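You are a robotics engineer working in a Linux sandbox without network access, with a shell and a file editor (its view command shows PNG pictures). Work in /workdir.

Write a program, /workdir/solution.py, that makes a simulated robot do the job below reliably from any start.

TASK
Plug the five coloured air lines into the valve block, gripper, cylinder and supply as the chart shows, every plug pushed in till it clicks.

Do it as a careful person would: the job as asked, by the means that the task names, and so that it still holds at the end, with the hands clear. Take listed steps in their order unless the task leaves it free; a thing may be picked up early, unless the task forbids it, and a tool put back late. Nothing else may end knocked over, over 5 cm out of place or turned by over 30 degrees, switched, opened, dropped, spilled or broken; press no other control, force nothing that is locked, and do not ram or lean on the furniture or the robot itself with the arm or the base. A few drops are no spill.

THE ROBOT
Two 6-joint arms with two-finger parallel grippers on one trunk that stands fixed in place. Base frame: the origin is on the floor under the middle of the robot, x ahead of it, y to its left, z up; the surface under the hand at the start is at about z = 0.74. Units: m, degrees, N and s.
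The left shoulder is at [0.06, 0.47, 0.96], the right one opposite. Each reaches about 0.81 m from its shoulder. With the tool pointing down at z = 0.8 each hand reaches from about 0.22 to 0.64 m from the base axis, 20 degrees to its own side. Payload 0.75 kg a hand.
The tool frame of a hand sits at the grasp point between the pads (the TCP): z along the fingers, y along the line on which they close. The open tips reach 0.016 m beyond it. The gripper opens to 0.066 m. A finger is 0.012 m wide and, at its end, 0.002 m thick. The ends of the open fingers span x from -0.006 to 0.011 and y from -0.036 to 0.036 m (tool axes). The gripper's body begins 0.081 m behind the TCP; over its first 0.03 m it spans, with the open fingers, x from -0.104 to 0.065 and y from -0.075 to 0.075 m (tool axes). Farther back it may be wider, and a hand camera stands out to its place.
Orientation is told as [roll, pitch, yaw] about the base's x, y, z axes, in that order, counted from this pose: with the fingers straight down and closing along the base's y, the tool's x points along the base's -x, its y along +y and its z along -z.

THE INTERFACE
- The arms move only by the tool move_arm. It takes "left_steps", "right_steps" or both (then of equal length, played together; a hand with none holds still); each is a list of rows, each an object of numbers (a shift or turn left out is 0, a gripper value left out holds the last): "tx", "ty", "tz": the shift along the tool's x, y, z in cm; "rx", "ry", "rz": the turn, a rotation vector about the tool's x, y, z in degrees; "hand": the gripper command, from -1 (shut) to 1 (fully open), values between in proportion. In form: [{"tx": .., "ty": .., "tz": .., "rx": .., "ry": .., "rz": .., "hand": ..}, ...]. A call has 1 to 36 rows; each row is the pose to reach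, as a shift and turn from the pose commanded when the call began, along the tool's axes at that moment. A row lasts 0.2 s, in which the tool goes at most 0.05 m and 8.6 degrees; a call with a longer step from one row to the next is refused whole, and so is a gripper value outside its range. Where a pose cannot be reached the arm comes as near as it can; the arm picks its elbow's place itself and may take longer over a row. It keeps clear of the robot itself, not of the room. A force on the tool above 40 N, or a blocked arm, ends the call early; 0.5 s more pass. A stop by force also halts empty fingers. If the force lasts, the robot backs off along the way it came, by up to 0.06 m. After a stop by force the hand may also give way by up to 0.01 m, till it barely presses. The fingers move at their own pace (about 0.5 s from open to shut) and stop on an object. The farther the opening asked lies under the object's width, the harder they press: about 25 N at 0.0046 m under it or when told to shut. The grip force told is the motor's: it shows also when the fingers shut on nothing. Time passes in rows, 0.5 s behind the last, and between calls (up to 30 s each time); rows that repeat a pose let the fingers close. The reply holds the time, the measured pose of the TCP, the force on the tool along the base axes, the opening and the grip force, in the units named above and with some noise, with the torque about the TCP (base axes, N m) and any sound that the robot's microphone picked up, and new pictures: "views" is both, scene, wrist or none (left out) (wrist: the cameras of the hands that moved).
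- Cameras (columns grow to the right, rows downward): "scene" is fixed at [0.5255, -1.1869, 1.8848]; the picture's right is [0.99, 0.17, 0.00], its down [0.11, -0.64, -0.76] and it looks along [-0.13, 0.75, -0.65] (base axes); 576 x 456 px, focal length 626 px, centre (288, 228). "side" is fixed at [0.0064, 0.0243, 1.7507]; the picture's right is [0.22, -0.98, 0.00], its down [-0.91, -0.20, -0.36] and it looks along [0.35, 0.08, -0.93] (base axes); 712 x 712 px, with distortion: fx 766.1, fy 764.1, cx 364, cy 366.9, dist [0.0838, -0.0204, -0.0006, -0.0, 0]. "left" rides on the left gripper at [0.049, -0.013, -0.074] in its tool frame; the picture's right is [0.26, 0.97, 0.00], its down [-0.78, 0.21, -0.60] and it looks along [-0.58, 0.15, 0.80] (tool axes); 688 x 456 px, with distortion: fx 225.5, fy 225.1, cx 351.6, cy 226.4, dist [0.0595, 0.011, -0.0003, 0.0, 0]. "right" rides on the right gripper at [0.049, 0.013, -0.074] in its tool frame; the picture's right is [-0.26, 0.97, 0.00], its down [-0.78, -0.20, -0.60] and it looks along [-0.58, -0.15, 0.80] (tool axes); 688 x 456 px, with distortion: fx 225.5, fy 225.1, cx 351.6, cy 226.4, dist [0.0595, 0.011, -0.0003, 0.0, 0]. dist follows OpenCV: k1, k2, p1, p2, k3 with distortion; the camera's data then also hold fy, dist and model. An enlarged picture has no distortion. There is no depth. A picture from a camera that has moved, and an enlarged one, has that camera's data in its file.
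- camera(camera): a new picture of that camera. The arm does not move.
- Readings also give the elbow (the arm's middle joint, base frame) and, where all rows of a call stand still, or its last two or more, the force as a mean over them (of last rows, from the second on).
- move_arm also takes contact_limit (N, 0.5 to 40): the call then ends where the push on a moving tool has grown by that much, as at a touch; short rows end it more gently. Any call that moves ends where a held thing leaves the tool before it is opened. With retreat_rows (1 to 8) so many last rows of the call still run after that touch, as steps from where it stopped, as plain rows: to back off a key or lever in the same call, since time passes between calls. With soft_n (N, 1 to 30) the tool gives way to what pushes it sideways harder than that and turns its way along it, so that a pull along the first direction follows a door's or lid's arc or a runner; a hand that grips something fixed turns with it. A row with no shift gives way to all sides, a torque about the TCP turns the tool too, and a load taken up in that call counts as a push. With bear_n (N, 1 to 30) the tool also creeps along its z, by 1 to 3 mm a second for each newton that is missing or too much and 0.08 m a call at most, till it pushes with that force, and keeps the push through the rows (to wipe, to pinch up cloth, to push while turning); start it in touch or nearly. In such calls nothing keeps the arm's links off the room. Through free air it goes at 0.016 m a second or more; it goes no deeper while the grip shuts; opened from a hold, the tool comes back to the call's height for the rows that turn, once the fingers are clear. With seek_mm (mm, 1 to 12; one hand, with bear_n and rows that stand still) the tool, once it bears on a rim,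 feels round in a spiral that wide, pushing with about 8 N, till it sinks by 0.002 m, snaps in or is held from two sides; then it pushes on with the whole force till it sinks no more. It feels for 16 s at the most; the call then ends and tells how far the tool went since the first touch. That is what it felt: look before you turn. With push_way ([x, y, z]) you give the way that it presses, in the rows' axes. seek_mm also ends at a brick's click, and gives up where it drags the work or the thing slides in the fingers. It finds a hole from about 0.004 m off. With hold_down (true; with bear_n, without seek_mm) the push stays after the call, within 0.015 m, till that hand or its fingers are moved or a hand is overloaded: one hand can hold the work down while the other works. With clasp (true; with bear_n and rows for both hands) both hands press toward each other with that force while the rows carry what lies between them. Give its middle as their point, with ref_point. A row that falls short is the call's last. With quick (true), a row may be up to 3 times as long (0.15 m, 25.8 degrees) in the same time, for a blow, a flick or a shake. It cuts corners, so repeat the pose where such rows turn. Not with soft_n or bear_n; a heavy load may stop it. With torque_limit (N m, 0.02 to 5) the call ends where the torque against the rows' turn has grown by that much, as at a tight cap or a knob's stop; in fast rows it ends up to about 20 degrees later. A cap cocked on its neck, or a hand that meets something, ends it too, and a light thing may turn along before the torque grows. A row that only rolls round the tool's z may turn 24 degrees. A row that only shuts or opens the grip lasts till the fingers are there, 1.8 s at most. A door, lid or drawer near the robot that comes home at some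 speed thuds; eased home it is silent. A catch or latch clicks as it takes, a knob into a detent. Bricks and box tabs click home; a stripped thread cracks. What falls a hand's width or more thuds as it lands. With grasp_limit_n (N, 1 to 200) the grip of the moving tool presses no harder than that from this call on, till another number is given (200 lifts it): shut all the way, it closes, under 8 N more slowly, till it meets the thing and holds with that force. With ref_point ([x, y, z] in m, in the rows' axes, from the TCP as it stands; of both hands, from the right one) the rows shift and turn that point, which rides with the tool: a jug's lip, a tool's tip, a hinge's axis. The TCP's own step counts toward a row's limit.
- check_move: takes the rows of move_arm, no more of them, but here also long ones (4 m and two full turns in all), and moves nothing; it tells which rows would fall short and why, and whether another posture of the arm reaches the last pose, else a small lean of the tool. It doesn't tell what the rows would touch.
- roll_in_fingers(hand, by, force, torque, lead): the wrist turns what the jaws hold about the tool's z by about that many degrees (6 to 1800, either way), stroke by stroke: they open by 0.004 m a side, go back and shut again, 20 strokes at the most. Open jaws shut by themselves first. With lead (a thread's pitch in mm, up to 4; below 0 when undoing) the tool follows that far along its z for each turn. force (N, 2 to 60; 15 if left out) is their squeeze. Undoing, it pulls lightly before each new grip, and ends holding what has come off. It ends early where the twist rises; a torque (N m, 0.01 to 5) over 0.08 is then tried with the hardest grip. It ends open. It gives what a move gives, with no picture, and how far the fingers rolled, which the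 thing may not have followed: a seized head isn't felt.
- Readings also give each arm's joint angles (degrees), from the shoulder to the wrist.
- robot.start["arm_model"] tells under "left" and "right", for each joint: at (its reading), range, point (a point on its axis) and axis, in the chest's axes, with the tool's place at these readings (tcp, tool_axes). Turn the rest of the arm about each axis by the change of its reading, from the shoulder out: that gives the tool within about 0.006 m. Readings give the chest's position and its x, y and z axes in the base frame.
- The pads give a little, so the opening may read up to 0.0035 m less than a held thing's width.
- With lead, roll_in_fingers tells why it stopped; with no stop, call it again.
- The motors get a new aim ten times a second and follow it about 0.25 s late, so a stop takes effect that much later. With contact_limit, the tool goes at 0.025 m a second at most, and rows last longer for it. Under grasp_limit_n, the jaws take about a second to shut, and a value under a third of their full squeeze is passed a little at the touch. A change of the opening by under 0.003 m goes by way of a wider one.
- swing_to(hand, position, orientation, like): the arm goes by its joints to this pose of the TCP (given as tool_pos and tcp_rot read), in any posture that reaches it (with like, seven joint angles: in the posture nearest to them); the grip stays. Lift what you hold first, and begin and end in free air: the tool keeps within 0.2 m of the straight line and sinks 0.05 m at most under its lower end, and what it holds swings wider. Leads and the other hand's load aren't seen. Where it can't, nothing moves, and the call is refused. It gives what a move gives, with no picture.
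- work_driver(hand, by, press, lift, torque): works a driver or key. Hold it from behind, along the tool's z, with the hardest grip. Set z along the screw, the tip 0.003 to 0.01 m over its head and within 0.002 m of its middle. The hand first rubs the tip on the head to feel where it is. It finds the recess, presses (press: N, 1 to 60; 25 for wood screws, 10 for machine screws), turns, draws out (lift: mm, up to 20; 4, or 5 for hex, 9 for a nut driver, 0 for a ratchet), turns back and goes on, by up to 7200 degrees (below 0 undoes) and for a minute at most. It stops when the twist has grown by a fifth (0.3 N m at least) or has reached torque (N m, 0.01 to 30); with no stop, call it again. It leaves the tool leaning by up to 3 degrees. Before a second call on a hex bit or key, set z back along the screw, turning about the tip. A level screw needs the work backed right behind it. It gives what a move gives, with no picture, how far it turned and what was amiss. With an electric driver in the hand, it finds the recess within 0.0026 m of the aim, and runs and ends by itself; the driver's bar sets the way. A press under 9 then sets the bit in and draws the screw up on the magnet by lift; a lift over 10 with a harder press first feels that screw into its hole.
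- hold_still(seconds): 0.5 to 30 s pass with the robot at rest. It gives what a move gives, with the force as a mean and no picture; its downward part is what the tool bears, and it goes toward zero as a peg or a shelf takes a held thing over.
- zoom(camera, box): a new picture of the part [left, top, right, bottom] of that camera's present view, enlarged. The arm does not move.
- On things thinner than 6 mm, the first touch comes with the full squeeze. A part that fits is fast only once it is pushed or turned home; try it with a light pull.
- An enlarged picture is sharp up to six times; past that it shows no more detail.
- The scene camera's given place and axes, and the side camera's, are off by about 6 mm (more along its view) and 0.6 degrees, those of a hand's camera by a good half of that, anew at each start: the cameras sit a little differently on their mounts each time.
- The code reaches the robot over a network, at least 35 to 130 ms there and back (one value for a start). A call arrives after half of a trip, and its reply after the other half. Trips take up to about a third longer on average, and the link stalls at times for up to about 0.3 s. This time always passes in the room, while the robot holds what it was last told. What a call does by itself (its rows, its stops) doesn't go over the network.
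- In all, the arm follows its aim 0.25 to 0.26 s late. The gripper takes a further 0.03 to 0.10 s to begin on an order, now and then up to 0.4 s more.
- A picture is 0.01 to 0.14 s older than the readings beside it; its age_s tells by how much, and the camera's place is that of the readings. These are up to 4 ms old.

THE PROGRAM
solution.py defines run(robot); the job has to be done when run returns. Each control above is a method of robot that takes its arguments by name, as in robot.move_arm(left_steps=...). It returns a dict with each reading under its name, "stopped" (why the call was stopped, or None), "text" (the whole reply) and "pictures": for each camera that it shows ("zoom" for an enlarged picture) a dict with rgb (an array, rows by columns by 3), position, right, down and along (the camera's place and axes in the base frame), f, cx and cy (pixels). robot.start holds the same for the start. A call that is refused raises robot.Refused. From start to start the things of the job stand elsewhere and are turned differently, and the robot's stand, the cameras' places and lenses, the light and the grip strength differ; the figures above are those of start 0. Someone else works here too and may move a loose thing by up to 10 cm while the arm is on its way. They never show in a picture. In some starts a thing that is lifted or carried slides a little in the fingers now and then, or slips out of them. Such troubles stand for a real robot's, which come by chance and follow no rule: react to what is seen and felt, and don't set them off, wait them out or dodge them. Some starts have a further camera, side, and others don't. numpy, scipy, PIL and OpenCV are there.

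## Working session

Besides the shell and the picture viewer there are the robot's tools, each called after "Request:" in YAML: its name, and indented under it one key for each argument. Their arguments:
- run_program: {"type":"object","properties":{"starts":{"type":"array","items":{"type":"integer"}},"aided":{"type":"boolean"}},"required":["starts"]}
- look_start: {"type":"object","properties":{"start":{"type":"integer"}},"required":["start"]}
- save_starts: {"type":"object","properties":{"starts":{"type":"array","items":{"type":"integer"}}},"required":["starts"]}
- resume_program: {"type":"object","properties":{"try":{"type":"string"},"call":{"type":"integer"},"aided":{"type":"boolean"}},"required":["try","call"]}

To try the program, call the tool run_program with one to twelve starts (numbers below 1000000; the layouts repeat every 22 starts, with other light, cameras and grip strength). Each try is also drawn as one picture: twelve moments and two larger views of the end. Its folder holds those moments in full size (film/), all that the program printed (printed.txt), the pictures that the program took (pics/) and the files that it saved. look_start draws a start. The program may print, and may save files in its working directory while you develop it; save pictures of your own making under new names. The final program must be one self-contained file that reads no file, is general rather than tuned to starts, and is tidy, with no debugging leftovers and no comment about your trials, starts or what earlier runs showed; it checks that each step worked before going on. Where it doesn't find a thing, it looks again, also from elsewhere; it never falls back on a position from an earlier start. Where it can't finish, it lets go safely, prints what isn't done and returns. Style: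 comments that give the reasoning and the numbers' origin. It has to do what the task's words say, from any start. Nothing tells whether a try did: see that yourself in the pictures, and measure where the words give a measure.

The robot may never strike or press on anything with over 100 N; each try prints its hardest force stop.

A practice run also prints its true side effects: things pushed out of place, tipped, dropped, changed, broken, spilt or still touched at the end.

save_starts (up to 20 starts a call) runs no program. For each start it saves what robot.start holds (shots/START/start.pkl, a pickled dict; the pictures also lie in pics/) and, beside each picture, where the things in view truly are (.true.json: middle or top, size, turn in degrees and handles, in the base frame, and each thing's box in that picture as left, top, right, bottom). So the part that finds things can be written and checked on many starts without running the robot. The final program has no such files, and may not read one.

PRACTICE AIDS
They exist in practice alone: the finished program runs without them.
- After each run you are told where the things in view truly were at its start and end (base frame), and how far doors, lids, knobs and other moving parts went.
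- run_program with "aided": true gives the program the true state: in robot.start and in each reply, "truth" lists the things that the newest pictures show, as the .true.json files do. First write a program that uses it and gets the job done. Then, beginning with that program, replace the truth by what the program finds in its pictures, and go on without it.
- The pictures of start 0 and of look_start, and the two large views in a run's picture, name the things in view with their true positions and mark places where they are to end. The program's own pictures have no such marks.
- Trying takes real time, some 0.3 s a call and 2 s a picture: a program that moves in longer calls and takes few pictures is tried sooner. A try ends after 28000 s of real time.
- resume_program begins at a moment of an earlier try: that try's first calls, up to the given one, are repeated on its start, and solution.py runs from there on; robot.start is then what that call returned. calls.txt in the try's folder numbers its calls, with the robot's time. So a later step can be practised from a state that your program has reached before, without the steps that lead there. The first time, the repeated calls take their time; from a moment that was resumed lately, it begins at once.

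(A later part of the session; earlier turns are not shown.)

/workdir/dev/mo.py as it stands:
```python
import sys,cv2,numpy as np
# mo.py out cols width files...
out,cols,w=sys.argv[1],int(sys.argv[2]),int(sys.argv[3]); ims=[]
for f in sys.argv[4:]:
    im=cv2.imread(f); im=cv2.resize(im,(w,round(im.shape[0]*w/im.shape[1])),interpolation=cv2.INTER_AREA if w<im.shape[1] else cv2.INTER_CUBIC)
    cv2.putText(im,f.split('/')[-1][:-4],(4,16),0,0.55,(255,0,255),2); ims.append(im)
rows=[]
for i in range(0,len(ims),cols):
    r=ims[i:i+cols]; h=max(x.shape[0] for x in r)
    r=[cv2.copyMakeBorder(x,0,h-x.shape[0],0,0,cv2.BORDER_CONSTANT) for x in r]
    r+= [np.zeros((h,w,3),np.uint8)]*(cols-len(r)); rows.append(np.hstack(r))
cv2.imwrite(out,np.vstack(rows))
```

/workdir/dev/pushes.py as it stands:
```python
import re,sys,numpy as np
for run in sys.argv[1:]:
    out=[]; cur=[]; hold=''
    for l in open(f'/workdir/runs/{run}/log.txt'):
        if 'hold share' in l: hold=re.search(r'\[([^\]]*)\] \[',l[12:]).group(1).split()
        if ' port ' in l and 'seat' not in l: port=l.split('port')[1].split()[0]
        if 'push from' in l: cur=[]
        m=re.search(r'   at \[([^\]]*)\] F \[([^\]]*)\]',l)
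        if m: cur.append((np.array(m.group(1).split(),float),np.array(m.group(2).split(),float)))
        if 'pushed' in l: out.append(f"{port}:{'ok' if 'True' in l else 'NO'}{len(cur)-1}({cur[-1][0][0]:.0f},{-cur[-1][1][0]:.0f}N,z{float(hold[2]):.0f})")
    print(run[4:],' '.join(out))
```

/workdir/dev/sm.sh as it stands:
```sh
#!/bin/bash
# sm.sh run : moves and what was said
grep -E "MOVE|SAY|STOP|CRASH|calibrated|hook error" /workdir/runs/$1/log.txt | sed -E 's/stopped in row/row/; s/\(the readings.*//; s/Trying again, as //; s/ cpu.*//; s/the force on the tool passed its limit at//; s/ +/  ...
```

Request:
run_program:
  starts: [56,57,59,61,62,63,45,48,51,54,52,55]
  aided: true

```text
start 56: the program ran to its end; ended at 1021 s after 737 calls; force stops 0; side effects: none; picture: runs/029_start56/film.png
truly, at the start (base frame, m): red air line middle [0.297, 0.005, 0.743]; red hose plug middle [0.289, 0.242, 0.747], turned -7.0 degrees; red hose plug middle [0.305, -0.232, 0.747], turned -7.0 degrees; blue air line middle [0.358, 0.13, 0.743]; blue hose plug middle [0.372, 0.366, 0.747], turned -12.0 degrees; blue hose plug middle [0.342, -0.107, 0.747], turned -12.0 degrees; yellow air line middle [0.471, 0.181, 0.743]; yellow hose plug middle [0.497, 0.416, 0.747], turned -19.0 degrees; yellow hose plug middle [0.437, -0.053, 0.747], turned -18.0 degrees; black air line middle [0.479, -0.026, 0.744]; black hose plug middle [0.431, 0.202, 0.747], turned -66.0 degrees; black hose plug middle [0.498, -0.261, 0.747], turned 4.0 degrees; green air line middle [0.515, 0.036, 0.744]; green hose plug middle [0.544, 0.272, 0.747], turned 173.0 degrees; green hose plug middle [0.523, -0.199, 0.747], turned 9.0 degrees; air line chart middle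 [0.726, -0.042, 0.873], turned -89.0 degrees
truly, at the end (base frame, m): red air line middle [0.425, -0.093, 0.757]; red hose plug middle [0.539, 0.008, 0.78], turned -87.0 degrees; red hose plug middle [0.539, -0.205, 0.78], turned 66.0 degrees; blue air line middle [0.441, 0.126, 0.759]; blue hose plug middle [0.539, 0.218, 0.78], turned 8.0 degrees; blue hose plug middle [0.539, 0.134, 0.78], turned -102.0 degrees; yellow air line middle [0.449, 0.174, 0.759]; yellow hose plug middle [0.539, 0.34, 0.78], turned 31.0 degrees; yellow hose plug middle [0.538, 0.05, 0.78], turned 95.0 degrees; black air line middle [0.439, -0.039, 0.761]; black hose plug middle [0.539, -0.033, 0.78], turned -92.0 degrees; black hose plug middle [0.538, -0.145, 0.781], turned 56.0 degrees; green air line middle [0.438, 0.139, 0.759]; green hose plug middle [0.539, 0.262, 0.779], turned 58.0 degrees; green hose plug middle [0.539, 0.092, 0.78], turned 94.0 degrees; model forearm middle [0.492, -0.544, 0.922], turned to 120.0 degrees (shut 0.0, open 120.0)
truly, parts that move: model forearm turns from 0 (shut) to 120 (open) degrees: 120 at the start, 120 to 120 on the way, 120 at the end
Trying again, as the yellow plug does not show in the fingers as it should.
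Trying again, as the black plug does not show in the fingers as it should.
Trying again, as the black plug is not where it was seen.
Trying again, as the black plug is not where it was seen.
Trying again, as the fingers did not close on the black hose alone.
All ten plugs have clicked in and are seen to be home.

start 57: the program ran to its end; ended at 762 s after 551 calls; force stops 0; side effects: none; picture: runs/029_start57/film.png
truly, at the start (base frame, m): red air line middle [0.303, -0.065, 0.743]; red hose plug middle [0.314, 0.172, 0.747], turned -12.0 degrees; red hose plug middle [0.292, -0.302, 0.747], turned -10.0 degrees; blue air line middle [0.352, 0.124, 0.743]; blue hose plug middle [0.414, 0.353, 0.747], turned -23.0 degrees; blue hose plug middle [0.288, -0.105, 0.747], turned -104.0 degrees; yellow air line middle [0.523, -0.052, 0.743]; yellow hose plug middle [0.542, 0.184, 0.747], turned -13.0 degrees; yellow hose plug middle [0.496, -0.287, 0.747], turned -11.0 degrees; black air line middle [0.479, -0.044, 0.744]; black hose plug middle [0.411, 0.183, 0.747], turned 6.0 degrees; black hose plug middle [0.543, -0.272, 0.747], turned -5.0 degrees; green air line middle [0.487, 0.055, 0.744]; green hose plug middle [0.492, 0.292, 0.747], turned -10.0 degrees; green hose plug middle [0.469, -0.182, 0.747], turned -98.0 degrees
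truly, at the end (base frame, m): red air line middle [0.424, -0.145, 0.759]; red hose plug middle [0.539, -0.042, 0.78], turned 91.0 degrees; red hose plug middle [0.539, -0.255, 0.78], turned 125.0 degrees; blue air line middle [0.419, 0.124, 0.759]; blue hose plug middle [0.539, 0.168, 0.779], turned 61.0 degrees; blue hose plug middle [0.539, 0.084, 0.779], turned 109.0 degrees; yellow air line middle [0.44, 0.14, 0.762]; yellow hose plug middle [0.539, 0.29, 0.78], turned 94.0 degrees; yellow hose plug middle [0.539, 0.001, 0.78], turned 86.0 degrees; black air line middle [0.419, -0.154, 0.758]; black hose plug middle [0.539, -0.084, 0.781], turned -155.0 degrees; black hose plug middle [0.539, -0.195, 0.78], turned 105.0 degrees; green air line middle [0.422, 0.115, 0.757]; green hose plug middle [0.539, 0.212, 0.78], turned 76.0 degrees; green hose plug middle [0.539, 0.042, 0.78], turned -90.0 degrees; model forearm middle [0.491, -0.594, 0.922], turned to 120.0 degrees (shut 0.0, open 120.0)
truly, parts that move: model forearm turns from 0 (shut) to 120 (open) degrees: 120 at the start, 120 to 120 on the way, 120 at the end
Trying again, as the fingers did not close on the black plug alone.
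Trying again, as the plug slipped out.
All ten plugs have clicked in and are seen to be home.

start 59: the program ran to its end; ended at 647 s after 456 calls; force stops 0; side effects: none; picture: runs/029_start59/film.png
truly, at the start (base frame, m): red air line middle [0.296, -0.003, 0.743]; red hose plug middle [0.287, 0.226, 0.747], turned -23.0 degrees; red hose plug middle [0.323, -0.233, 0.747], turned -10.0 degrees; blue air line middle [0.308, 0.149, 0.744]; blue hose plug middle [0.316, 0.385, 0.747], turned -10.0 degrees; blue hose plug middle [0.278, -0.086, 0.747], turned -100.0 degrees; yellow air line middle [0.479, 0.206, 0.744]; yellow hose plug middle [0.417, 0.435, 0.747], turned 12.0 degrees; yellow hose plug middle [0.549, -0.02, 0.747], turned -68.0 degrees; black air line middle [0.443, 0.041, 0.743]; black hose plug middle [0.441, 0.278, 0.747], turned -7.0 degrees; black hose plug middle [0.446, -0.196, 0.747], turned -7.0 degrees; green air line middle [0.533, 0.142, 0.743]; green hose plug middle [0.547, 0.378, 0.747], turned -10.0 degrees; green hose plug middle [0.517, -0.094, 0.747], turned 2.0 degrees; finger tip middle [0.387, 0.615, 0.749], turned -100.0 degrees
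truly, at the end (base frame, m): red air line middle [0.424, -0.046, 0.759]; red hose plug middle [0.539, 0.058, 0.779], turned -77.0 degrees; red hose plug middle [0.539, -0.155, 0.78], turned -168.0 degrees; blue air line middle [0.46, 0.157, 0.768]; blue hose plug middle [0.539, 0.268, 0.78], turned 52.0 degrees; blue hose plug middle [0.539, 0.184, 0.78], turned -87.0 degrees; yellow air line middle [0.44, 0.243, 0.755]; yellow hose plug middle [0.539, 0.39, 0.78], turned -28.0 degrees; yellow hose plug middle [0.538, 0.1, 0.78], turned -87.0 degrees; black air line middle [0.428, -0.014, 0.757]; black hose plug middle [0.539, 0.016, 0.78], turned -120.0 degrees; black hose plug middle [0.539, -0.095, 0.78], turned 132.0 degrees; green air line middle [0.454, 0.171, 0.762]; green hose plug middle [0.539, 0.312, 0.78], turned 88.0 degrees; green hose plug middle [0.539, 0.142, 0.78], turned 13.0 degrees; model forearm middle [0.491, -0.494, 0.922], turned to 120.0 degrees (shut 0.0, open 120.0)
truly, parts that move: model forearm turns from 0 (shut) to 120 (open) degrees: 120 at the start, 120 to 120 on the way, 120 at the end
All ten plugs have clicked in and are seen to be home.

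start 61: the program ran to its end; ended at 622 s after 466 calls; force stops 0; side effects: none; picture: runs/029_start61/film.png
truly, at the start (base frame, m): red air line middle [0.336, -0.066, 0.743]; red hose plug middle [0.318, 0.171, 0.747], turned -4.0 degrees; red hose plug middle [0.354, -0.302, 0.747], turned -4.0 degrees; blue air line middle [0.438, 0.156, 0.743]; blue hose plug middle [0.382, 0.387, 0.747], turned 12.0 degrees; blue hose plug middle [0.491, -0.075, 0.747], turned 4.0 degrees; yellow air line middle [0.399, 0.043, 0.743]; yellow hose plug middle [0.423, 0.279, 0.747], turned -87.0 degrees; yellow hose plug middle [0.374, -0.193, 0.747], turned -12.0 degrees; black air line middle [0.527, -0.017, 0.744]; black hose plug middle [0.488, 0.21, 0.747], turned -70.0 degrees; black hose plug middle [0.516, -0.251, 0.747], turned -11.0 degrees; green air line middle [0.509, 0.104, 0.743]; green hose plug middle [0.551, 0.336, 0.747], turned -19.0 degrees; green hose plug middle [0.467, -0.129, 0.747], turned -15.0 degrees
truly, at the end (base frame, m): red air line middle [0.424, -0.146, 0.758]; red hose plug middle [0.539, -0.042, 0.78], turned 93.0 degrees; red hose plug middle [0.539, -0.255, 0.78], turned 151.0 degrees; blue air line middle [0.425, 0.14, 0.757]; blue hose plug middle [0.539, 0.168, 0.779], turned -3.0 degrees; blue hose plug middle [0.539, 0.084, 0.78], turned 93.0 degrees; yellow air line middle [0.438, 0.146, 0.759]; yellow hose plug middle [0.539, 0.29, 0.779], turned 23.0 degrees; yellow hose plug middle [0.539, 0.0, 0.78], turned -92.0 degrees; black air line middle [0.443, -0.186, 0.757]; black hose plug middle [0.539, -0.084, 0.78], turned 68.0 degrees; black hose plug middle [0.539, -0.195, 0.78], turned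 84.0 degrees; green air line middle [0.445, 0.12, 0.757]; green hose plug middle [0.539, 0.212, 0.78], turned 4.0 degrees; green hose plug middle [0.539, 0.042, 0.78], turned -91.0 degrees; model forearm middle [0.491, -0.594, 0.922], turned to 120.0 degrees (shut 0.0, open 120.0)
truly, parts that move: model forearm turns from 0 (shut) to 120 (open) degrees: 120 at the start, 120 to 120 on the way, 120 at the end
All ten plugs have clicked in and are seen to be home.

start 62: the program ran to its end; ended at 690 s after 516 calls; force stops 0; side effects: none; picture: runs/029_start62/film.png
truly, at the start (base frame, m): red air line middle [0.321, -0.05, 0.743]; red hose plug middle [0.285, 0.185, 0.747], turned 3.0 degrees; red hose plug middle [0.359, -0.284, 0.747], turned 5.0 degrees; blue air line middle [0.33, 0.039, 0.744]; blue hose plug middle [0.353, 0.275, 0.747], turned -6.0 degrees; blue hose plug middle [0.289, -0.194, 0.747], turned -6.0 degrees; yellow air line middle [0.521, 0.118, 0.744]; yellow hose plug middle [0.559, 0.353, 0.747], turned -14.0 degrees; yellow hose plug middle [0.495, -0.117, 0.752], turned -178.0 degrees; black air line middle [0.462, 0.05, 0.744]; black hose plug middle [0.417, 0.283, 0.747], turned 2.0 degrees; black hose plug middle [0.512, -0.181, 0.747], turned 96.0 degrees; green air line middle [0.498, -0.036, 0.743]; green hose plug middle [0.544, 0.195, 0.747], turned -15.0 degrees; green hose plug middle [0.449, -0.268, 0.747], turned -16.0 degrees; model finger middle [0.405, -0.5, 0.769], turned -90.0 degrees
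truly, at the end (base frame, m): red air line middle [0.424, -0.147, 0.758]; red hose plug middle [0.539, -0.042, 0.78], turned 85.0 degrees; red hose plug middle [0.539, -0.255, 0.78], turned -150.0 degrees; blue air line middle [0.418, 0.13, 0.76]; blue hose plug middle [0.539, 0.168, 0.78], turned 120.0 degrees; blue hose plug middle [0.539, 0.084, 0.78], turned -53.0 degrees; yellow air line middle [0.438, 0.144, 0.759]; yellow hose plug middle [0.539, 0.29, 0.78], turned -90.0 degrees; yellow hose plug middle [0.539, 0.0, 0.78], turned -89.0 degrees; black air line middle [0.426, -0.161, 0.757]; black hose plug middle [0.539, -0.084, 0.78], turned 4.0 degrees; black hose plug middle [0.539, -0.195, 0.78], turned 100.0 degrees; green air line middle [0.424, 0.105, 0.756]; green hose plug middle [0.539, 0.211, 0.779], turned 91.0 degrees; green hose plug middle [0.538, 0.042, 0.78], turned 51.0 degrees; model forearm middle [0.492, -0.594, 0.922], turned to 120.0 degrees (shut 0.0, open 120.0)
truly, parts that move: model forearm turns from 0 (shut) to 120 (open) degrees: 120 at the start, 120 to 120 on the way, 120 at the end
Trying again, as the blue plug does not show in the fingers as it should.
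All ten plugs have clicked in and are seen to be home.

start 63: the program ran to its end; ended at 601 s after 436 calls; force stops 0; side effects: none; picture: runs/029_start63/film.png
truly, at the start (base frame, m): red air line middle [0.344, -0.035, 0.743]; red hose plug middle [0.363, 0.202, 0.747], turned -13.0 degrees; red hose plug middle [0.325, -0.271, 0.747], turned -13.0 degrees; blue air line middle [0.483, 0.219, 0.744]; blue hose plug middle [0.434, 0.451, 0.747], turned 5.0 degrees; blue hose plug middle [0.543, -0.011, 0.747], turned -61.0 degrees; yellow air line middle [0.504, 0.012, 0.743]; yellow hose plug middle [0.503, 0.248, 0.747], turned -80.0 degrees; yellow hose plug middle [0.491, -0.224, 0.747], turned 9.0 degrees; black air line middle [0.475, -0.062, 0.745]; black hose plug middle [0.433, 0.171, 0.747], turned -170.0 degrees; black hose plug middle [0.547, -0.286, 0.747], turned 22.0 degrees; green air line middle [0.511, 0.216, 0.743]; green hose plug middle [0.572, 0.445, 0.747], turned -18.0 degrees; green hose plug middle [0.45, -0.014, 0.747], turned -28.0 degrees; model finger middle [0.405, -0.45, 0.769], turned -90.0 degrees
truly, at the end (base frame, m): red air line middle [0.424, -0.095, 0.757]; red hose plug middle [0.539, 0.009, 0.78], turned -78.0 degrees; red hose plug middle [0.539, -0.205, 0.78], turned 166.0 degrees; blue air line middle [0.485, 0.216, 0.761]; blue hose plug middle [0.539, 0.218, 0.781], turned -92.0 degrees; blue hose plug middle [0.538, 0.134, 0.78], turned 81.0 degrees; yellow air line middle [0.458, 0.172, 0.758]; yellow hose plug middle [0.538, 0.34, 0.78], turned -132.0 degrees; yellow hose plug middle [0.539, 0.05, 0.78], turned 80.0 degrees; black air line middle [0.471, -0.056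, 0.759]; black hose plug middle [0.538, -0.034, 0.78], turned 86.0 degrees; black hose plug middle [0.539, -0.145, 0.781], turned 88.0 degrees; green air line middle [0.495, 0.206, 0.755]; green hose plug middle [0.539, 0.263, 0.781], turned 95.0 degrees; green hose plug middle [0.539, 0.092, 0.78], turned -90.0 degrees; model forearm middle [0.492, -0.544, 0.922], turned to 120.0 degrees (shut 0.0, open 120.0)
truly, parts that move: model forearm turns from 0 (shut) to 120 (open) degrees: 120 at the start, 120 to 120 on the way, 120 at the end
All ten plugs have clicked in and are seen to be home.

start 45: the program ran to its end; ended at 564 s after 413 calls; force stops 0; side effects: none; picture: runs/029_start45/film.png
truly, at the start (base frame, m): red air line middle [0.251, -0.168, 0.743]; red hose plug middle [0.267, 0.069, 0.747], turned -13.0 degrees; red hose plug middle [0.235, -0.404, 0.747], turned -12.0 degrees; blue air line middle [0.435, 0.01, 0.743]; blue hose plug middle [0.387, 0.242, 0.747], turned 4.0 degrees; blue hose plug middle [0.495, -0.219, 0.747], turned -67.0 degrees; yellow air line middle [0.333, -0.172, 0.743]; yellow hose plug middle [0.341, 0.065, 0.747], turned -11.0 degrees; yellow hose plug middle [0.324, -0.409, 0.747], turned -10.0 degrees; black air line middle [0.475, -0.183, 0.743]; black hose plug middle [0.479, 0.054, 0.747], turned -9.0 degrees; black hose plug middle [0.472, -0.42, 0.747], turned -6.0 degrees; green air line middle [0.383, -0.085, 0.743]; green hose plug middle [0.382, 0.152, 0.747], turned -8.0 degrees; green hose plug middle [0.385, -0.322, 0.747], turned -7.0 degrees; model finger middle [0.355, -0.6, 0.769], turned -90.0 degrees
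truly, at the end (base frame, m): red air line middle [0.374, -0.246, 0.758]; red hose plug middle [0.488, -0.142, 0.78], turned 137.0 degrees; red hose plug middle [0.489, -0.355, 0.78], turned -111.0 degrees; blue air line middle [0.393, -0.027, 0.758]; blue hose plug middle [0.489, 0.068, 0.779], turned -89.0 degrees; blue hose plug middle [0.489, -0.016, 0.78], turned -100.0 degrees; yellow air line middle [0.412, 0.01, 0.767]; yellow hose plug middle [0.489, 0.189, 0.78], turned -86.0 degrees; yellow hose plug middle [0.489, -0.101, 0.78], turned 77.0 degrees; black air line middle [0.383, -0.199, 0.758]; black hose plug middle [0.488, -0.183, 0.78], turned -78.0 degrees; black hose plug middle [0.489, -0.295, 0.779], turned 115.0 degrees; green air line middle [0.39, -0.016, 0.757]; green hose plug middle [0.489, 0.112, 0.78], turned 66.0 degrees; green hose plug middle [0.489, -0.058, 0.779], turned 135.0 degrees; red thumb nut middle [0.272, 0.44, 0.747], turned -90.0 degrees
All ten plugs have clicked in and are seen to be home.

start 48: the program ran to its end; ended at 598 s after 444 calls; force stops 0; side effects: none; picture: runs/029_start48/film.png
truly, at the start (base frame, m): red air line middle [0.304, -0.003, 0.743]; red hose plug middle [0.298, 0.234, 0.747], turned -7.0 degrees; red hose plug middle [0.31, -0.24, 0.747], turned -7.0 degrees; blue air line middle [0.345, 0.033, 0.743]; blue hose plug middle [0.347, 0.27, 0.747], turned -8.0 degrees; blue hose plug middle [0.342, -0.205, 0.747], turned -9.0 degrees; yellow air line middle [0.502, 0.141, 0.743]; yellow hose plug middle [0.523, 0.378, 0.747], turned -14.0 degrees; yellow hose plug middle [0.48, -0.095, 0.747], turned -13.0 degrees; black air line middle [0.504, -0.09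, 0.743]; black hose plug middle [0.521, 0.146, 0.747], turned -12.0 degrees; black hose plug middle [0.486, -0.327, 0.747], turned -12.0 degrees; green air line middle [0.451, 0.048, 0.743]; green hose plug middle [0.468, 0.284, 0.747], turned -12.0 degrees; green hose plug middle [0.435, -0.189, 0.747], turned -12.0 degrees; model finger middle [0.405, -0.5, 0.769], turned -90.0 degrees
truly, at the end (base frame, m): red air line middle [0.423, -0.147, 0.76]; red hose plug middle [0.538, -0.042, 0.78], turned 91.0 degrees; red hose plug middle [0.539, -0.255, 0.78], turned 74.0 degrees; blue air line middle [0.418, 0.125, 0.76]; blue hose plug middle [0.539, 0.168, 0.78], turned -48.0 degrees; blue hose plug middle [0.539, 0.084, 0.78], turned 178.0 degrees; yellow air line middle [0.44, 0.14, 0.757]; yellow hose plug middle [0.538, 0.29, 0.78], turned 92.0 degrees; yellow hose plug middle [0.539, -0.001, 0.78], turned 93.0 degrees; black air line middle [0.424, -0.166, 0.758]; black hose plug middle [0.539, -0.084, 0.78], turned -61.0 degrees; black hose plug middle [0.539, -0.195, 0.78], turned 96.0 degrees; green air line middle [0.421, 0.117, 0.759]; green hose plug middle [0.539, 0.212, 0.78], turned -61.0 degrees; green hose plug middle [0.539, 0.042, 0.78], turned -89.0 degrees; model forearm middle [0.492, -0.594, 0.922], turned to 120.0 degrees (shut 0.0, open 120.0)
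truly, parts that move: model forearm turns from 0 (shut) to 120 (open) degrees: 120 at the start, 120 to 120 on the way, 120 at the end
All ten plugs have clicked in and are seen to be home.

start 51: the program ran to its end; ended at 887 s after 626 calls; force stops 0; side effects: none; picture: runs/029_start51/film.png
truly, at the start (base frame, m): red air line middle [0.279, -0.186, 0.744]; red hose plug middle [0.318, 0.047, 0.747], turned -18.0 degrees; red hose plug middle [0.248, -0.421, 0.747], turned -12.0 degrees; blue air line middle [0.281, -0.12, 0.743]; blue hose plug middle [0.29, 0.11, 0.747], turned -25.0 degrees; blue hose plug middle [0.298, -0.354, 0.747], turned -10.0 degrees; yellow air line middle [0.325, -0.018, 0.743]; yellow hose plug middle [0.334, 0.219, 0.747], turned -11.0 degrees; yellow hose plug middle [0.315, -0.255, 0.747], turned -10.0 degrees; black air line middle [0.463, -0.096, 0.743]; black hose plug middle [0.466, 0.141, 0.747], turned -5.0 degrees; black hose plug middle [0.459, -0.334, 0.747], turned -5.0 degrees; green air line middle [0.413, 0.038, 0.743]; green hose plug middle [0.399, 0.275, 0.747], turned 2.0 degrees; green hose plug middle [0.391, -0.196, 0.747], turned -19.0 degrees; air line chart middle [0.69, -0.018, 0.873], turned -86.0 degrees
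truly, at the end (base frame, m): red air line middle [0.448, -0.279, 0.775]; red hose plug middle [0.489, -0.142, 0.78], turned -88.0 degrees; red hose plug middle [0.488, -0.355, 0.779], turned 162.0 degrees; blue air line middle [0.398, -0.012, 0.762]; blue hose plug middle [0.489, 0.068, 0.78], turned 75.0 degrees; blue hose plug middle [0.488, -0.017, 0.78], turned -87.0 degrees; yellow air line middle [0.401, 0.021, 0.755]; yellow hose plug middle [0.488, 0.19, 0.78], turned 43.0 degrees; yellow hose plug middle [0.489, -0.1, 0.779], turned 168.0 degrees; black air line middle [0.392, -0.192, 0.76]; black hose plug middle [0.489, -0.183, 0.78], turned -118.0 degrees; black hose plug middle [0.488, -0.295, 0.78], turned 98.0 degrees; green air line middle [0.42, -0.016, 0.758]; green hose plug middle [0.489, 0.112, 0.78], turned -98.0 degrees; green hose plug middle [0.489, -0.058, 0.78], turned 135.0 degrees; red thumb nut middle [0.272, 0.44, 0.747], turned -90.0 degrees
All ten plugs have clicked in and are seen to be home.

start 54: the program ran to its end; ended at 623 s after 435 calls; force stops 0; side effects: none; picture: runs/029_start54/film.png
truly, at the start (base frame, m): red air line middle [0.251, -0.055, 0.744]; red hose plug middle [0.262, 0.179, 0.747], turned -95.0 degrees; red hose plug middle [0.26, -0.291, 0.747], turned -11.0 degrees; blue air line middle [0.254, 0.028, 0.743]; blue hose plug middle [0.229, 0.261, 0.747], turned -12.0 degrees; blue hose plug middle [0.279, -0.207, 0.747], turned -7.0 degrees; yellow air line middle [0.401, 0.131, 0.743]; yellow hose plug middle [0.368, 0.365, 0.747], turned -8.0 degrees; yellow hose plug middle [0.442, -0.102, 0.747], turned 3.0 degrees; black air line middle [0.464, 0.001, 0.743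]; black hose plug middle [0.454, 0.238, 0.747], turned 16.0 degrees; black hose plug middle [0.472, -0.236, 0.747], turned -2.0 degrees; green air line middle [0.414, 0.032, 0.745]; green hose plug middle [0.484, 0.254, 0.748], turned -110.0 degrees; green hose plug middle [0.405, -0.2, 0.747], turned -6.0 degrees; air line chart middle [0.685, -0.031, 0.873], turned -89.0 degrees
truly, at the end (base frame, m): red air line middle [0.378, -0.101, 0.759]; red hose plug middle [0.489, 0.008, 0.78], turned -84.0 degrees; red hose plug middle [0.488, -0.205, 0.78], turned -168.0 degrees; blue air line middle [0.426, 0.094, 0.771]; blue hose plug middle [0.488, 0.218, 0.78], turned -88.0 degrees; blue hose plug middle [0.489, 0.133, 0.78], turned 32.0 degrees; yellow air line middle [0.412, 0.161, 0.762]; yellow hose plug middle [0.489, 0.34, 0.78], turned -89.0 degrees; yellow hose plug middle [0.489, 0.049, 0.78], turned -78.0 degrees; black air line middle [0.387, -0.047, 0.757]; black hose plug middle [0.489, -0.033, 0.78], turned -91.0 degrees; black hose plug middle [0.488, -0.145, 0.78], turned 97.0 degrees; green air line middle [0.391, 0.136, 0.757]; green hose plug middle [0.489, 0.262, 0.78], turned 62.0 degrees; green hose plug middle [0.489, 0.092, 0.78], turned -74.0 degrees; model forearm middle [0.442, -0.544, 0.922], turned to 120.0 degrees (shut 0.0, open 120.0)
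truly, parts that move: model forearm turns from 0 (shut) to 120 (open) degrees: 120 at the start, 120 to 120 on the way, 120 at the end
All ten plugs have clicked in and are seen to be home.

start 52: the program ran to its end; ended at 697 s after 486 calls; force stops 0; side effects: none; picture: runs/029_start52/film.png
truly, at the start (base frame, m): red air line middle [0.33, -0.054, 0.743]; red hose plug middle [0.325, 0.183, 0.747], turned -5.0 degrees; red hose plug middle [0.334, -0.291, 0.747], turned -6.0 degrees; blue air line middle [0.37, 0.185, 0.744]; blue hose plug middle [0.395, 0.42, 0.747], turned -16.0 degrees; blue hose plug middle [0.341, -0.05, 0.747], turned -29.0 degrees; yellow air line middle [0.356, 0.05, 0.743]; yellow hose plug middle [0.332, 0.286, 0.747], turned -4.0 degrees; yellow hose plug middle [0.373, -0.186, 0.747], turned -12.0 degrees; black air line middle [0.529, -0.032, 0.743]; black hose plug middle [0.541, 0.205, 0.747], turned -11.0 degrees; black hose plug middle [0.516, -0.269, 0.747], turned -11.0 degrees; green air line middle [0.463, 0.119, 0.743]; green hose plug middle [0.423, 0.353, 0.747], turned 2.0 degrees; green hose plug middle [0.504, -0.115, 0.747], turned 2.0 degrees; model finger middle [0.405, -0.5, 0.769], turned -90.0 degrees
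truly, at the end (base frame, m): red air line middle [0.423, -0.147, 0.761]; red hose plug middle [0.539, -0.042, 0.781], turned 107.0 degrees; red hose plug middle [0.538, -0.255, 0.78], turned 166.0 degrees; blue air line middle [0.423, 0.14, 0.758]; blue hose plug middle [0.539, 0.169, 0.779], turned -4.0 degrees; blue hose plug middle [0.539, 0.084, 0.779], turned -112.0 degrees; yellow air line middle [0.437, 0.148, 0.76]; yellow hose plug middle [0.539, 0.29, 0.78], turned -24.0 degrees; yellow hose plug middle [0.539, 0.001, 0.78], turned -93.0 degrees; black air line middle [0.419, -0.145, 0.757]; black hose plug middle [0.539, -0.084, 0.78], turned 97.0 degrees; black hose plug middle [0.539, -0.195, 0.78], turned -174.0 degrees; green air line middle [0.429, 0.099, 0.757]; green hose plug middle [0.539, 0.212, 0.78], turned -65.0 degrees; green hose plug middle [0.539, 0.043, 0.78], turned -92.0 degrees; model forearm middle [0.492, -0.594, 0.922], turned to 120.0 degrees (shut 0.0, open 120.0)
truly, parts that move: model forearm turns from 0 (shut) to 120 (open) degrees: 120 at the start, 120 to 120 on the way, 120 at the end
Trying again, as the fingers did not close on the black plug alone.
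All ten plugs have clicked in and are seen to be home.

start 55: the program ran to its end; ended at 699 s after 510 calls; force stops 1, the hardest at 40 N; side effects: none; picture: runs/029_start55/film.png
truly, at the start (base frame, m): red air line middle [0.295, -0.105, 0.743]; red hose plug middle [0.299, 0.133, 0.747], turned -10.0 degrees; red hose plug middle [0.291, -0.342, 0.747], turned -9.0 degrees; blue air line middle [0.401, 0.162, 0.743]; blue hose plug middle [0.457, 0.392, 0.747], turned -22.0 degrees; blue hose plug middle [0.345, -0.069, 0.747], turned -24.0 degrees; yellow air line middle [0.5, -0.031, 0.744]; yellow hose plug middle [0.474, 0.2, 0.747], turned -69.0 degrees; yellow hose plug middle [0.496, -0.264, 0.747], turned 4.0 degrees; black air line middle [0.471, 0.068, 0.746]; black hose plug middle [0.428, 0.301, 0.751], turned -174.0 degrees; black hose plug middle [0.542, -0.159, 0.747], turned 17.0 degrees; green air line middle [0.479, 0.047, 0.743]; green hose plug middle [0.509, 0.279, 0.747], turned -11.0 degrees; green hose plug middle [0.46, -0.187, 0.747], turned -4.0 degrees; model finger middle [0.405, -0.5, 0.769], turned -90.0 degrees
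truly, at the end (base frame, m): red air line middle [0.424, -0.147, 0.758]; red hose plug middle [0.538, -0.042, 0.78], turned 102.0 degrees; red hose plug middle [0.539, -0.255, 0.779], turned 174.0 degrees; blue air line middle [0.449, 0.107, 0.759]; blue hose plug middle [0.538, 0.169, 0.78], turned 69.0 degrees; blue hose plug middle [0.539, 0.084, 0.779], turned -92.0 degrees; yellow air line middle [0.456, 0.119, 0.758]; yellow hose plug middle [0.539, 0.29, 0.78], turned -89.0 degrees; yellow hose plug middle [0.539, 0.0, 0.78], turned -90.0 degrees; black air line middle [0.456, -0.089, 0.762]; black hose plug middle [0.539, -0.084, 0.781], turned 108.0 degrees; black hose plug middle [0.539, -0.195, 0.78], turned 86.0 degrees; green air line middle [0.465, 0.085, 0.755]; green hose plug middle [0.539, 0.212, 0.779], turned 20.0 degrees; green hose plug middle [0.539, 0.041, 0.78], turned -88.0 degrees; model forearm middle [0.491, -0.594, 0.922], turned to 120.0 degrees (shut 0.0, open 120.0)
truly, parts that move: model forearm turns from 0 (shut) to 120 (open) degrees: 120 at the start, 120 to 120 on the way, 120 at the end
All ten plugs have clicked in and are seen to be home.
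```

```bash
cd /workdir; for s in 56 51; do echo "== $s"; dev/sm.sh 029_start$s 50 | cut -c1-100 | sed 's/MOVE //; s/w\/a//; s/t\/l//'; done; for s in 57 55 62 52; do echo "== $s"; dev/sm.sh 029_start$s 50 | grep -B1 -E "SAY|STOP" | cut -c1-110; done; cd dev; python3 pushes.py $(ls ../runs | grep 029_) | tail -8; F=""; for r in $(ls ../runs | grep 029_); do F="$F $(ls ../runs/$r/dbg/*_scene.jpg | tail -1)"; done; python3 mo.py ../v/a.png 4 480 $F
```

```text
== 56
[ 35 63] calibrated [547.2 343.8 11.7] rms 0.38 [8, 8]
[ 44 77] green hose left [ -21.8 -155.5] 85  [ 5. -22.]  [14. 0.] -> [-210. -65.]
[ 69 115] yellow plug left [-65.7 63.2] 55  [20. 0.]  [22. -3.] -> AIR
[100 155] yellow hose left [-110.5 -214.1] -87  [5. 0.]  [14. 0.] -> [-75. -35.]
[125 191] green plug left [ -12.1 -273.9] -40  [20. 20.]  [18. -3.] -> [ -90. -275.]
[146 224] yellow hose left [ -65.4 -165.6] -108  [5. 0.]  [14. 0.] -> [-105. -35.]
[173 263] yellow plug left [-85.8 -89.3] -47  [20. 20.]  [22. -3.] -> P
[182 279] SAY the yellow plug does not show in the fingers as it should.
[194 293] yellow plug left [-85.1 -91.4] -36  [20. 0.]  [22. -3.] -> P
[225 333] blue plug left [-201.2 28.8] 92  [20. 0.]  [22. -3.] -> CLOSE
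[254 374] blue plug left [-208.2 -477.1] -88  [28. 10.]  [22. -3.] -> A
[284 415] green hose right [-192.9 -235.6] 138  [ 5. -22.]  [14. 0.] -> [ -75. -485.]
[312 458] green hose right [ -45.6 -453. ] 37  [5. 0.]  [14. 0.] -> [-195. -380.]
[340 497] green plug left [-168.6 -103.1] 30  [ 20. -20.]  [22. -3.] -> OPEN
[372 537] green plug left [-114.9 -418.9] -45  [28. 0.]  [22. -3.] -> B
[408 582] red plug right [-244.4 -573.7] -90  [20. 0.]  [22. -3.] -> PULL
[438 620] red plug left [-260.6 -181.3] 110  [28. 10.]  [22. -3.] -> C
[472 664] NO MOVE
[481 677] NO MOVE
[490 688] black plug right [ -9.7 -448.8] -99  [12. 28.]  [22. -3.] -> PUSH
[504 711] STOP row 1 (right hand): the held thing left the tool; the commanded pose is now the measu
[505 711] STOP row 1 (right hand): the held thing left the tool; the commanded pose is now the measu
[508 714] SAY the black plug does not show in the fingers as it should.
[520 728] black plug right [ -10.2 -489.1] 0  [28. 0.]  [22. -3.] -> PUSH
[524 736] SAY the black plug is not where it was seen.
[534 748] black plug right [ -11.3 -487.1] 3  [20. 0.]  [22. -3.] -> PUSH
[538 757] SAY the black plug is not where it was seen.
[548 770] black hose right [ -56.4 -485. ] -16  [5. 0.]  [14. 0.] -> [-135. -485.]
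[557 783] SAY the fingers did not close on the black hose alone.
[569 797] black hose right [ -84. -474.3] -27  [5. 0.]  [14. 0.] -> [-165. -455.]
[595 832] black hose right [-161.3 -463.1] -61  [5. 0.]  [14. 0.] -> [-135. -380.]
[623 870] black plug right [-150.2 -491.2] -120  [20. 0.]  [22. -3.] -> PUSH
[656 913] black hose left [ -87.6 -153. ] 102  [5. 0.]  [14. 0.] -> [ -90. -200.]
[681 947] black plug left [ -84.9 -134.9] 90  [ 36. -10.]  [22. -3.] -> D
[737 1021] SAY All ten plugs have clicked in and are seen to be home.
== 51
[ 35 63] calibrated [501.6 189.1 4. ] rms 0.29 [8, 7]
[ 44 77] black plug left [-37.1 -50. ] 88  [ 20. -20.]  [22. -3.] -> [-135. -155.]
[ 68 112] green plug right [-111.6 -386.1] -105  [20. 0.]  [22. -3.] -> B
[100 154] green plug left [-108.1 116.4] 120  [20. 0.]  [22. -3.] -> OPEN
[133 198] blue plug left [-214.3 -79.5] 70  [20. 0.]  [22. -3.] -> CLOSE
[165 240] blue hose left [-160.5 -275.2] -119  [20. 12.]  [14. 0.] -> [-90. 10.]
[191 280] blue hose left [-114.3 15.5] -160  [5. 0.]  [14. 0.] -> [-120. -125.]
[220 324] blue hose left [-221.7 -220.3] -50  [5. 0.]  [14. 0.] -> [-240. -5.]
[248 363] blue hose left [-247.1 19.4] -100  [ 5. -12.]  [14. 0.] -> [-255. -65.]
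[275 401] blue hose left [-190.1 1.5] 167  [5. 0.]  [14. 0.] -> [-210. -110.]
[301 443] blue plug right [-221.3 -231. ] -50  [20. 0.]  [22. -3.] -> A
[334 482] red hose left [-277.5 -115.4] 170  [5. 0.]  [14. 0.] -> [-180. -200.]
[361 525] yellow plug right [-184.9 -429. ] -96  [20. 0.]  [22. -3.] -> P
[395 567] yellow plug left [-141.4 77.7] 96  [20. 0.]  [22. -3.] -> AIR
[425 607] black plug right [ -40.2 -602.1] -95  [20. 10.]  [22. -3.] -> PUSH
[453 644] black plug right [-133.4 -146.5] 118  [28. 0.]  [22. -7.] -> D
[484 686] red hose right [-281.4 -196.9] -180  [5. 0.]  [14. 0.] -> [-165. -425.]
[510 726] red hose right [-270. -415.2] 153  [5. 0.]  [14. 0.] -> [-165. -485.]
[536 765] red plug right [-202.3 -471.9] 173  [20. 0.]  [22. -3.] -> PULL
[565 810] red plug right [-135.7 -229.1] 110  [28. 10.]  [22. -3.] -> C
[626 887] SAY All ten plugs have clicked in and are seen to be home.
== 57
[398 565] MOVE black plug left [-168.6 -120.1] 55 t/l [ 20. -10.] w/a [22. -3.] -> [-225. -260.]
[407 578] SAY the fingers did not close on the black plug alone.
[417 592] MOVE black plug left [-153.5 -110.3] 70 t/l [ 20. -20.] w/a [22. -3.] -> [-210. -275.]
[427 610] STOP row 6 (left hand): the held thing left the tool; the commanded pose is now the measured one
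[427 610] SAY the plug slipped out.
--
[465 660] MOVE black plug right [-189.7 -299. ] 38 t/l [20. 0.] w/a [22. -3.] -> D
[551 762] SAY All ten plugs have clicked in and are seen to be home.
== 55
[433 604] MOVE red plug right [-254.2 -183.2] 105 t/l [28. 0.] w/a [22. -3.] -> C
[491 675] STOP row 1 (left hand): 40 N 
[510 699] SAY All ten plugs have clicked in and are seen to be home.
== 62
[253 348] MOVE blue plug left [-265.1 -481.1] -103 t/l [36. 10.] w/a [22. -3.] -> A
[274 382] SAY the blue plug does not show in the fingers as it should.
--
[465 626] MOVE black plug right [-175.1 -320.4] 50 t/l [20. 0.] w/a [22. -3.] -> D
[516 690] SAY All ten plugs have clicked in and are seen to be home.
== 52
[ 44 81] MOVE black plug left [-11.6 -87.2] 88 t/l [ 20. -28.] w/a [18. 1.] -> [-135. -200.]
[ 53 96] SAY the fingers did not close on the black plug alone.
--
[417 607] MOVE red plug right [-227.4 -172.2] 100 t/l [ 28. -10.] w/a [22. -3.] -> C
[486 696] SAY All ten plugs have clicked in and are seen to be home.
start54 P:ok8(11,6N,z-16) AIR:ok6(12,-1N,z-12) OPEN:ok7(12,1N,z-14) B:ok5(12,-1N,z-14) CLOSE:ok5(9,-5N,z-15) A:ok7(13,-1N,z-17) PUSH:ok5(10,2N,z-14) D:ok8(10,-0N,z-12) PULL:ok5(10,2N,z-12) C:ok7(10,-3N,z-12)
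start55 OPEN:ok7(12,13N,z-17) B:ok6(11,-11N,z-12) CLOSE:ok5(8,3N,z-12) A:ok6(6,7N,z-15) P:ok6(10,5N,z-14) AIR:ok4(9,1N,z-16) PUSH:ok8(12,11N,z-16) D:NO8(11,-9N,z-15) D:ok8(15,-6N,z-16) PULL:ok6(11,-9N,z-11) C:ok5(11,14N,z-13)
start56 AIR:ok4(9,-0N,z-11) P:ok3(7,-5N,z-12) CLOSE:ok4(8,-8N,z-11) A:ok5(9,-8N,z-14) OPEN:ok6(11,-2N,z-16) B:ok4(10,-5N,z-14) PULL:ok6(13,-1N,z-12) C:ok7(7,-4N,z-13) PUSH:NO2(12,1N,z-16) PUSH:ok7(12,7N,z-12) D:ok7(9,-5N,z-16)
start57 OPEN:ok5(10,-3N,z-13) B:ok6(10,9N,z-12) CLOSE:ok4(9,11N,z-10) A:ok7(9,12N,z-16) AIR:ok3(9,9N,z-11) P:ok6(9,-19N,z-12) PULL:ok5(10,4N,z-12) C:ok6(11,-3N,z-13) PUSH:ok4(11,9N,z-12) D:ok8(12,-0N,z-12)
start59 OPEN:ok5(9,-1N,z-16) B:ok5(10,5N,z-18) AIR:ok4(9,-0N,z-11) P:ok5(10,0N,z-16) CLOSE:ok5(9,-8N,z-12) A:ok4(9,-8N,z-12) PUSH:ok6(11,-2N,z-12) D:ok9(8,8N,z-17) PULL:ok6(11,0N,z-12) C:ok5(10,-3N,z-12)
start61 OPEN:ok4(9,-1N,z-13) B:ok5(10,-5N,z-14) A:ok5(11,-3N,z-17) CLOSE:NO8(6,-6N,z-12) CLOSE:ok4(10,2N,z-12) AIR:ok4(9,-0N,z-12) P:ok4(10,1N,z-11) PUSH:ok3(9,-1N,z-12) D:ok4(10,8N,z-14) PULL:ok5(10,-5N,z-11) C:ok5(11,-5N,z-13)
start62 P:ok5(11,8N,z-14) AIR:ok7(12,1N,z-14) OPEN:ok5(11,-2N,z-16) B:ok4(11,-5N,z-14) CLOSE:ok5(12,1N,z-12) A:ok6(12,-3N,z-13) PULL:ok4(9,-2N,z-11) C:ok5(10,-1N,z-12) PUSH:ok5(10,-2N,z-13) D:ok4(10,-15N,z-12)
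start63 A:ok5(11,-6N,z-15) CLOSE:ok9(12,9N,z-14) OPEN:ok5(11,1N,z-17) B:ok5(12,-1N,z-14) AIR:ok6(11,-0N,z-11) P:ok5(12,8N,z-17) D:NO8(9,-1N,z-12) D:ok5(8,5N,z-10) PUSH:ok4(11,1N,z-18) PULL:ok5(10,-3N,z-11) C:ok6(11,2N,z-12)
```

View /workdir/v/a.png

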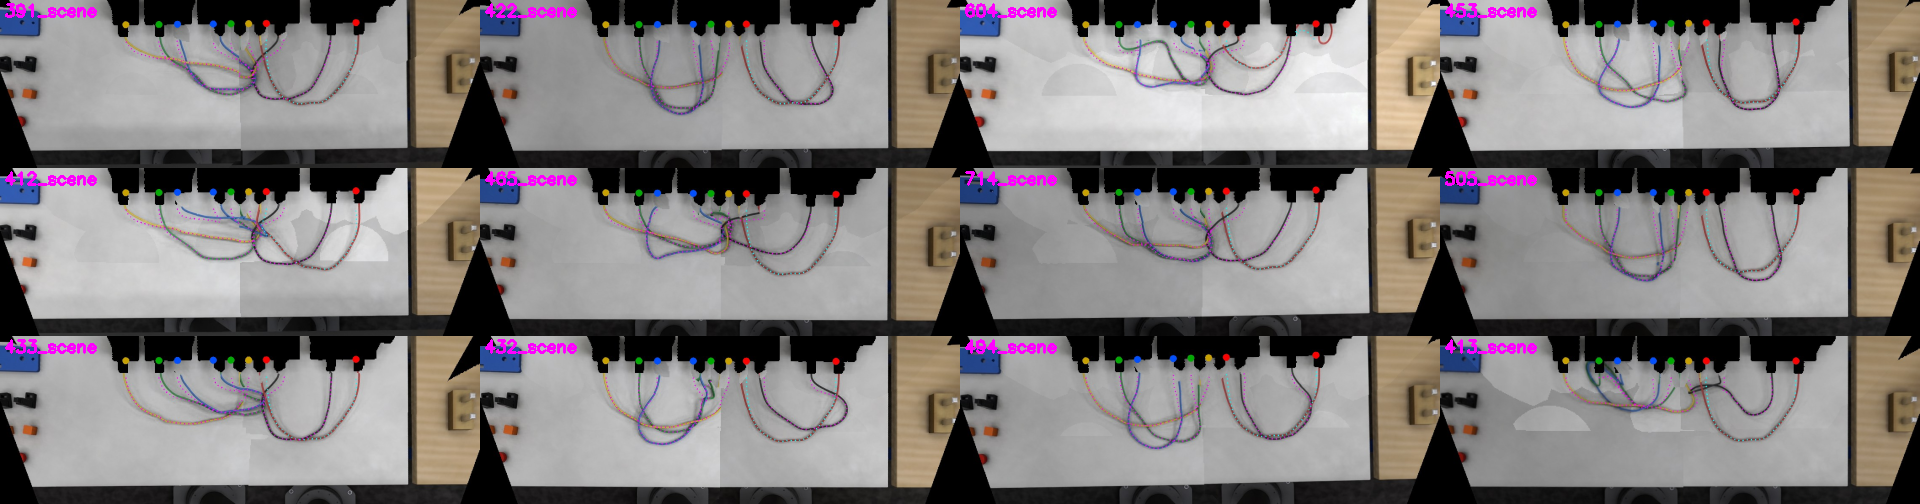

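```bash
cd /workdir/dev; python3 mo.py ../v/a.png 3 620 ../runs/029_start56/dbg/{069,100,125,146,173,284,312,340,408,472,490,520,548,623,656}_scene.jpg;  python3 mo.py ../v/b.png 3 620 ../runs/029_start51/dbg/{133,165,191,220,248,275,301,334,361,453,484,510}_scene.jpg
```

```text
(no output)
```

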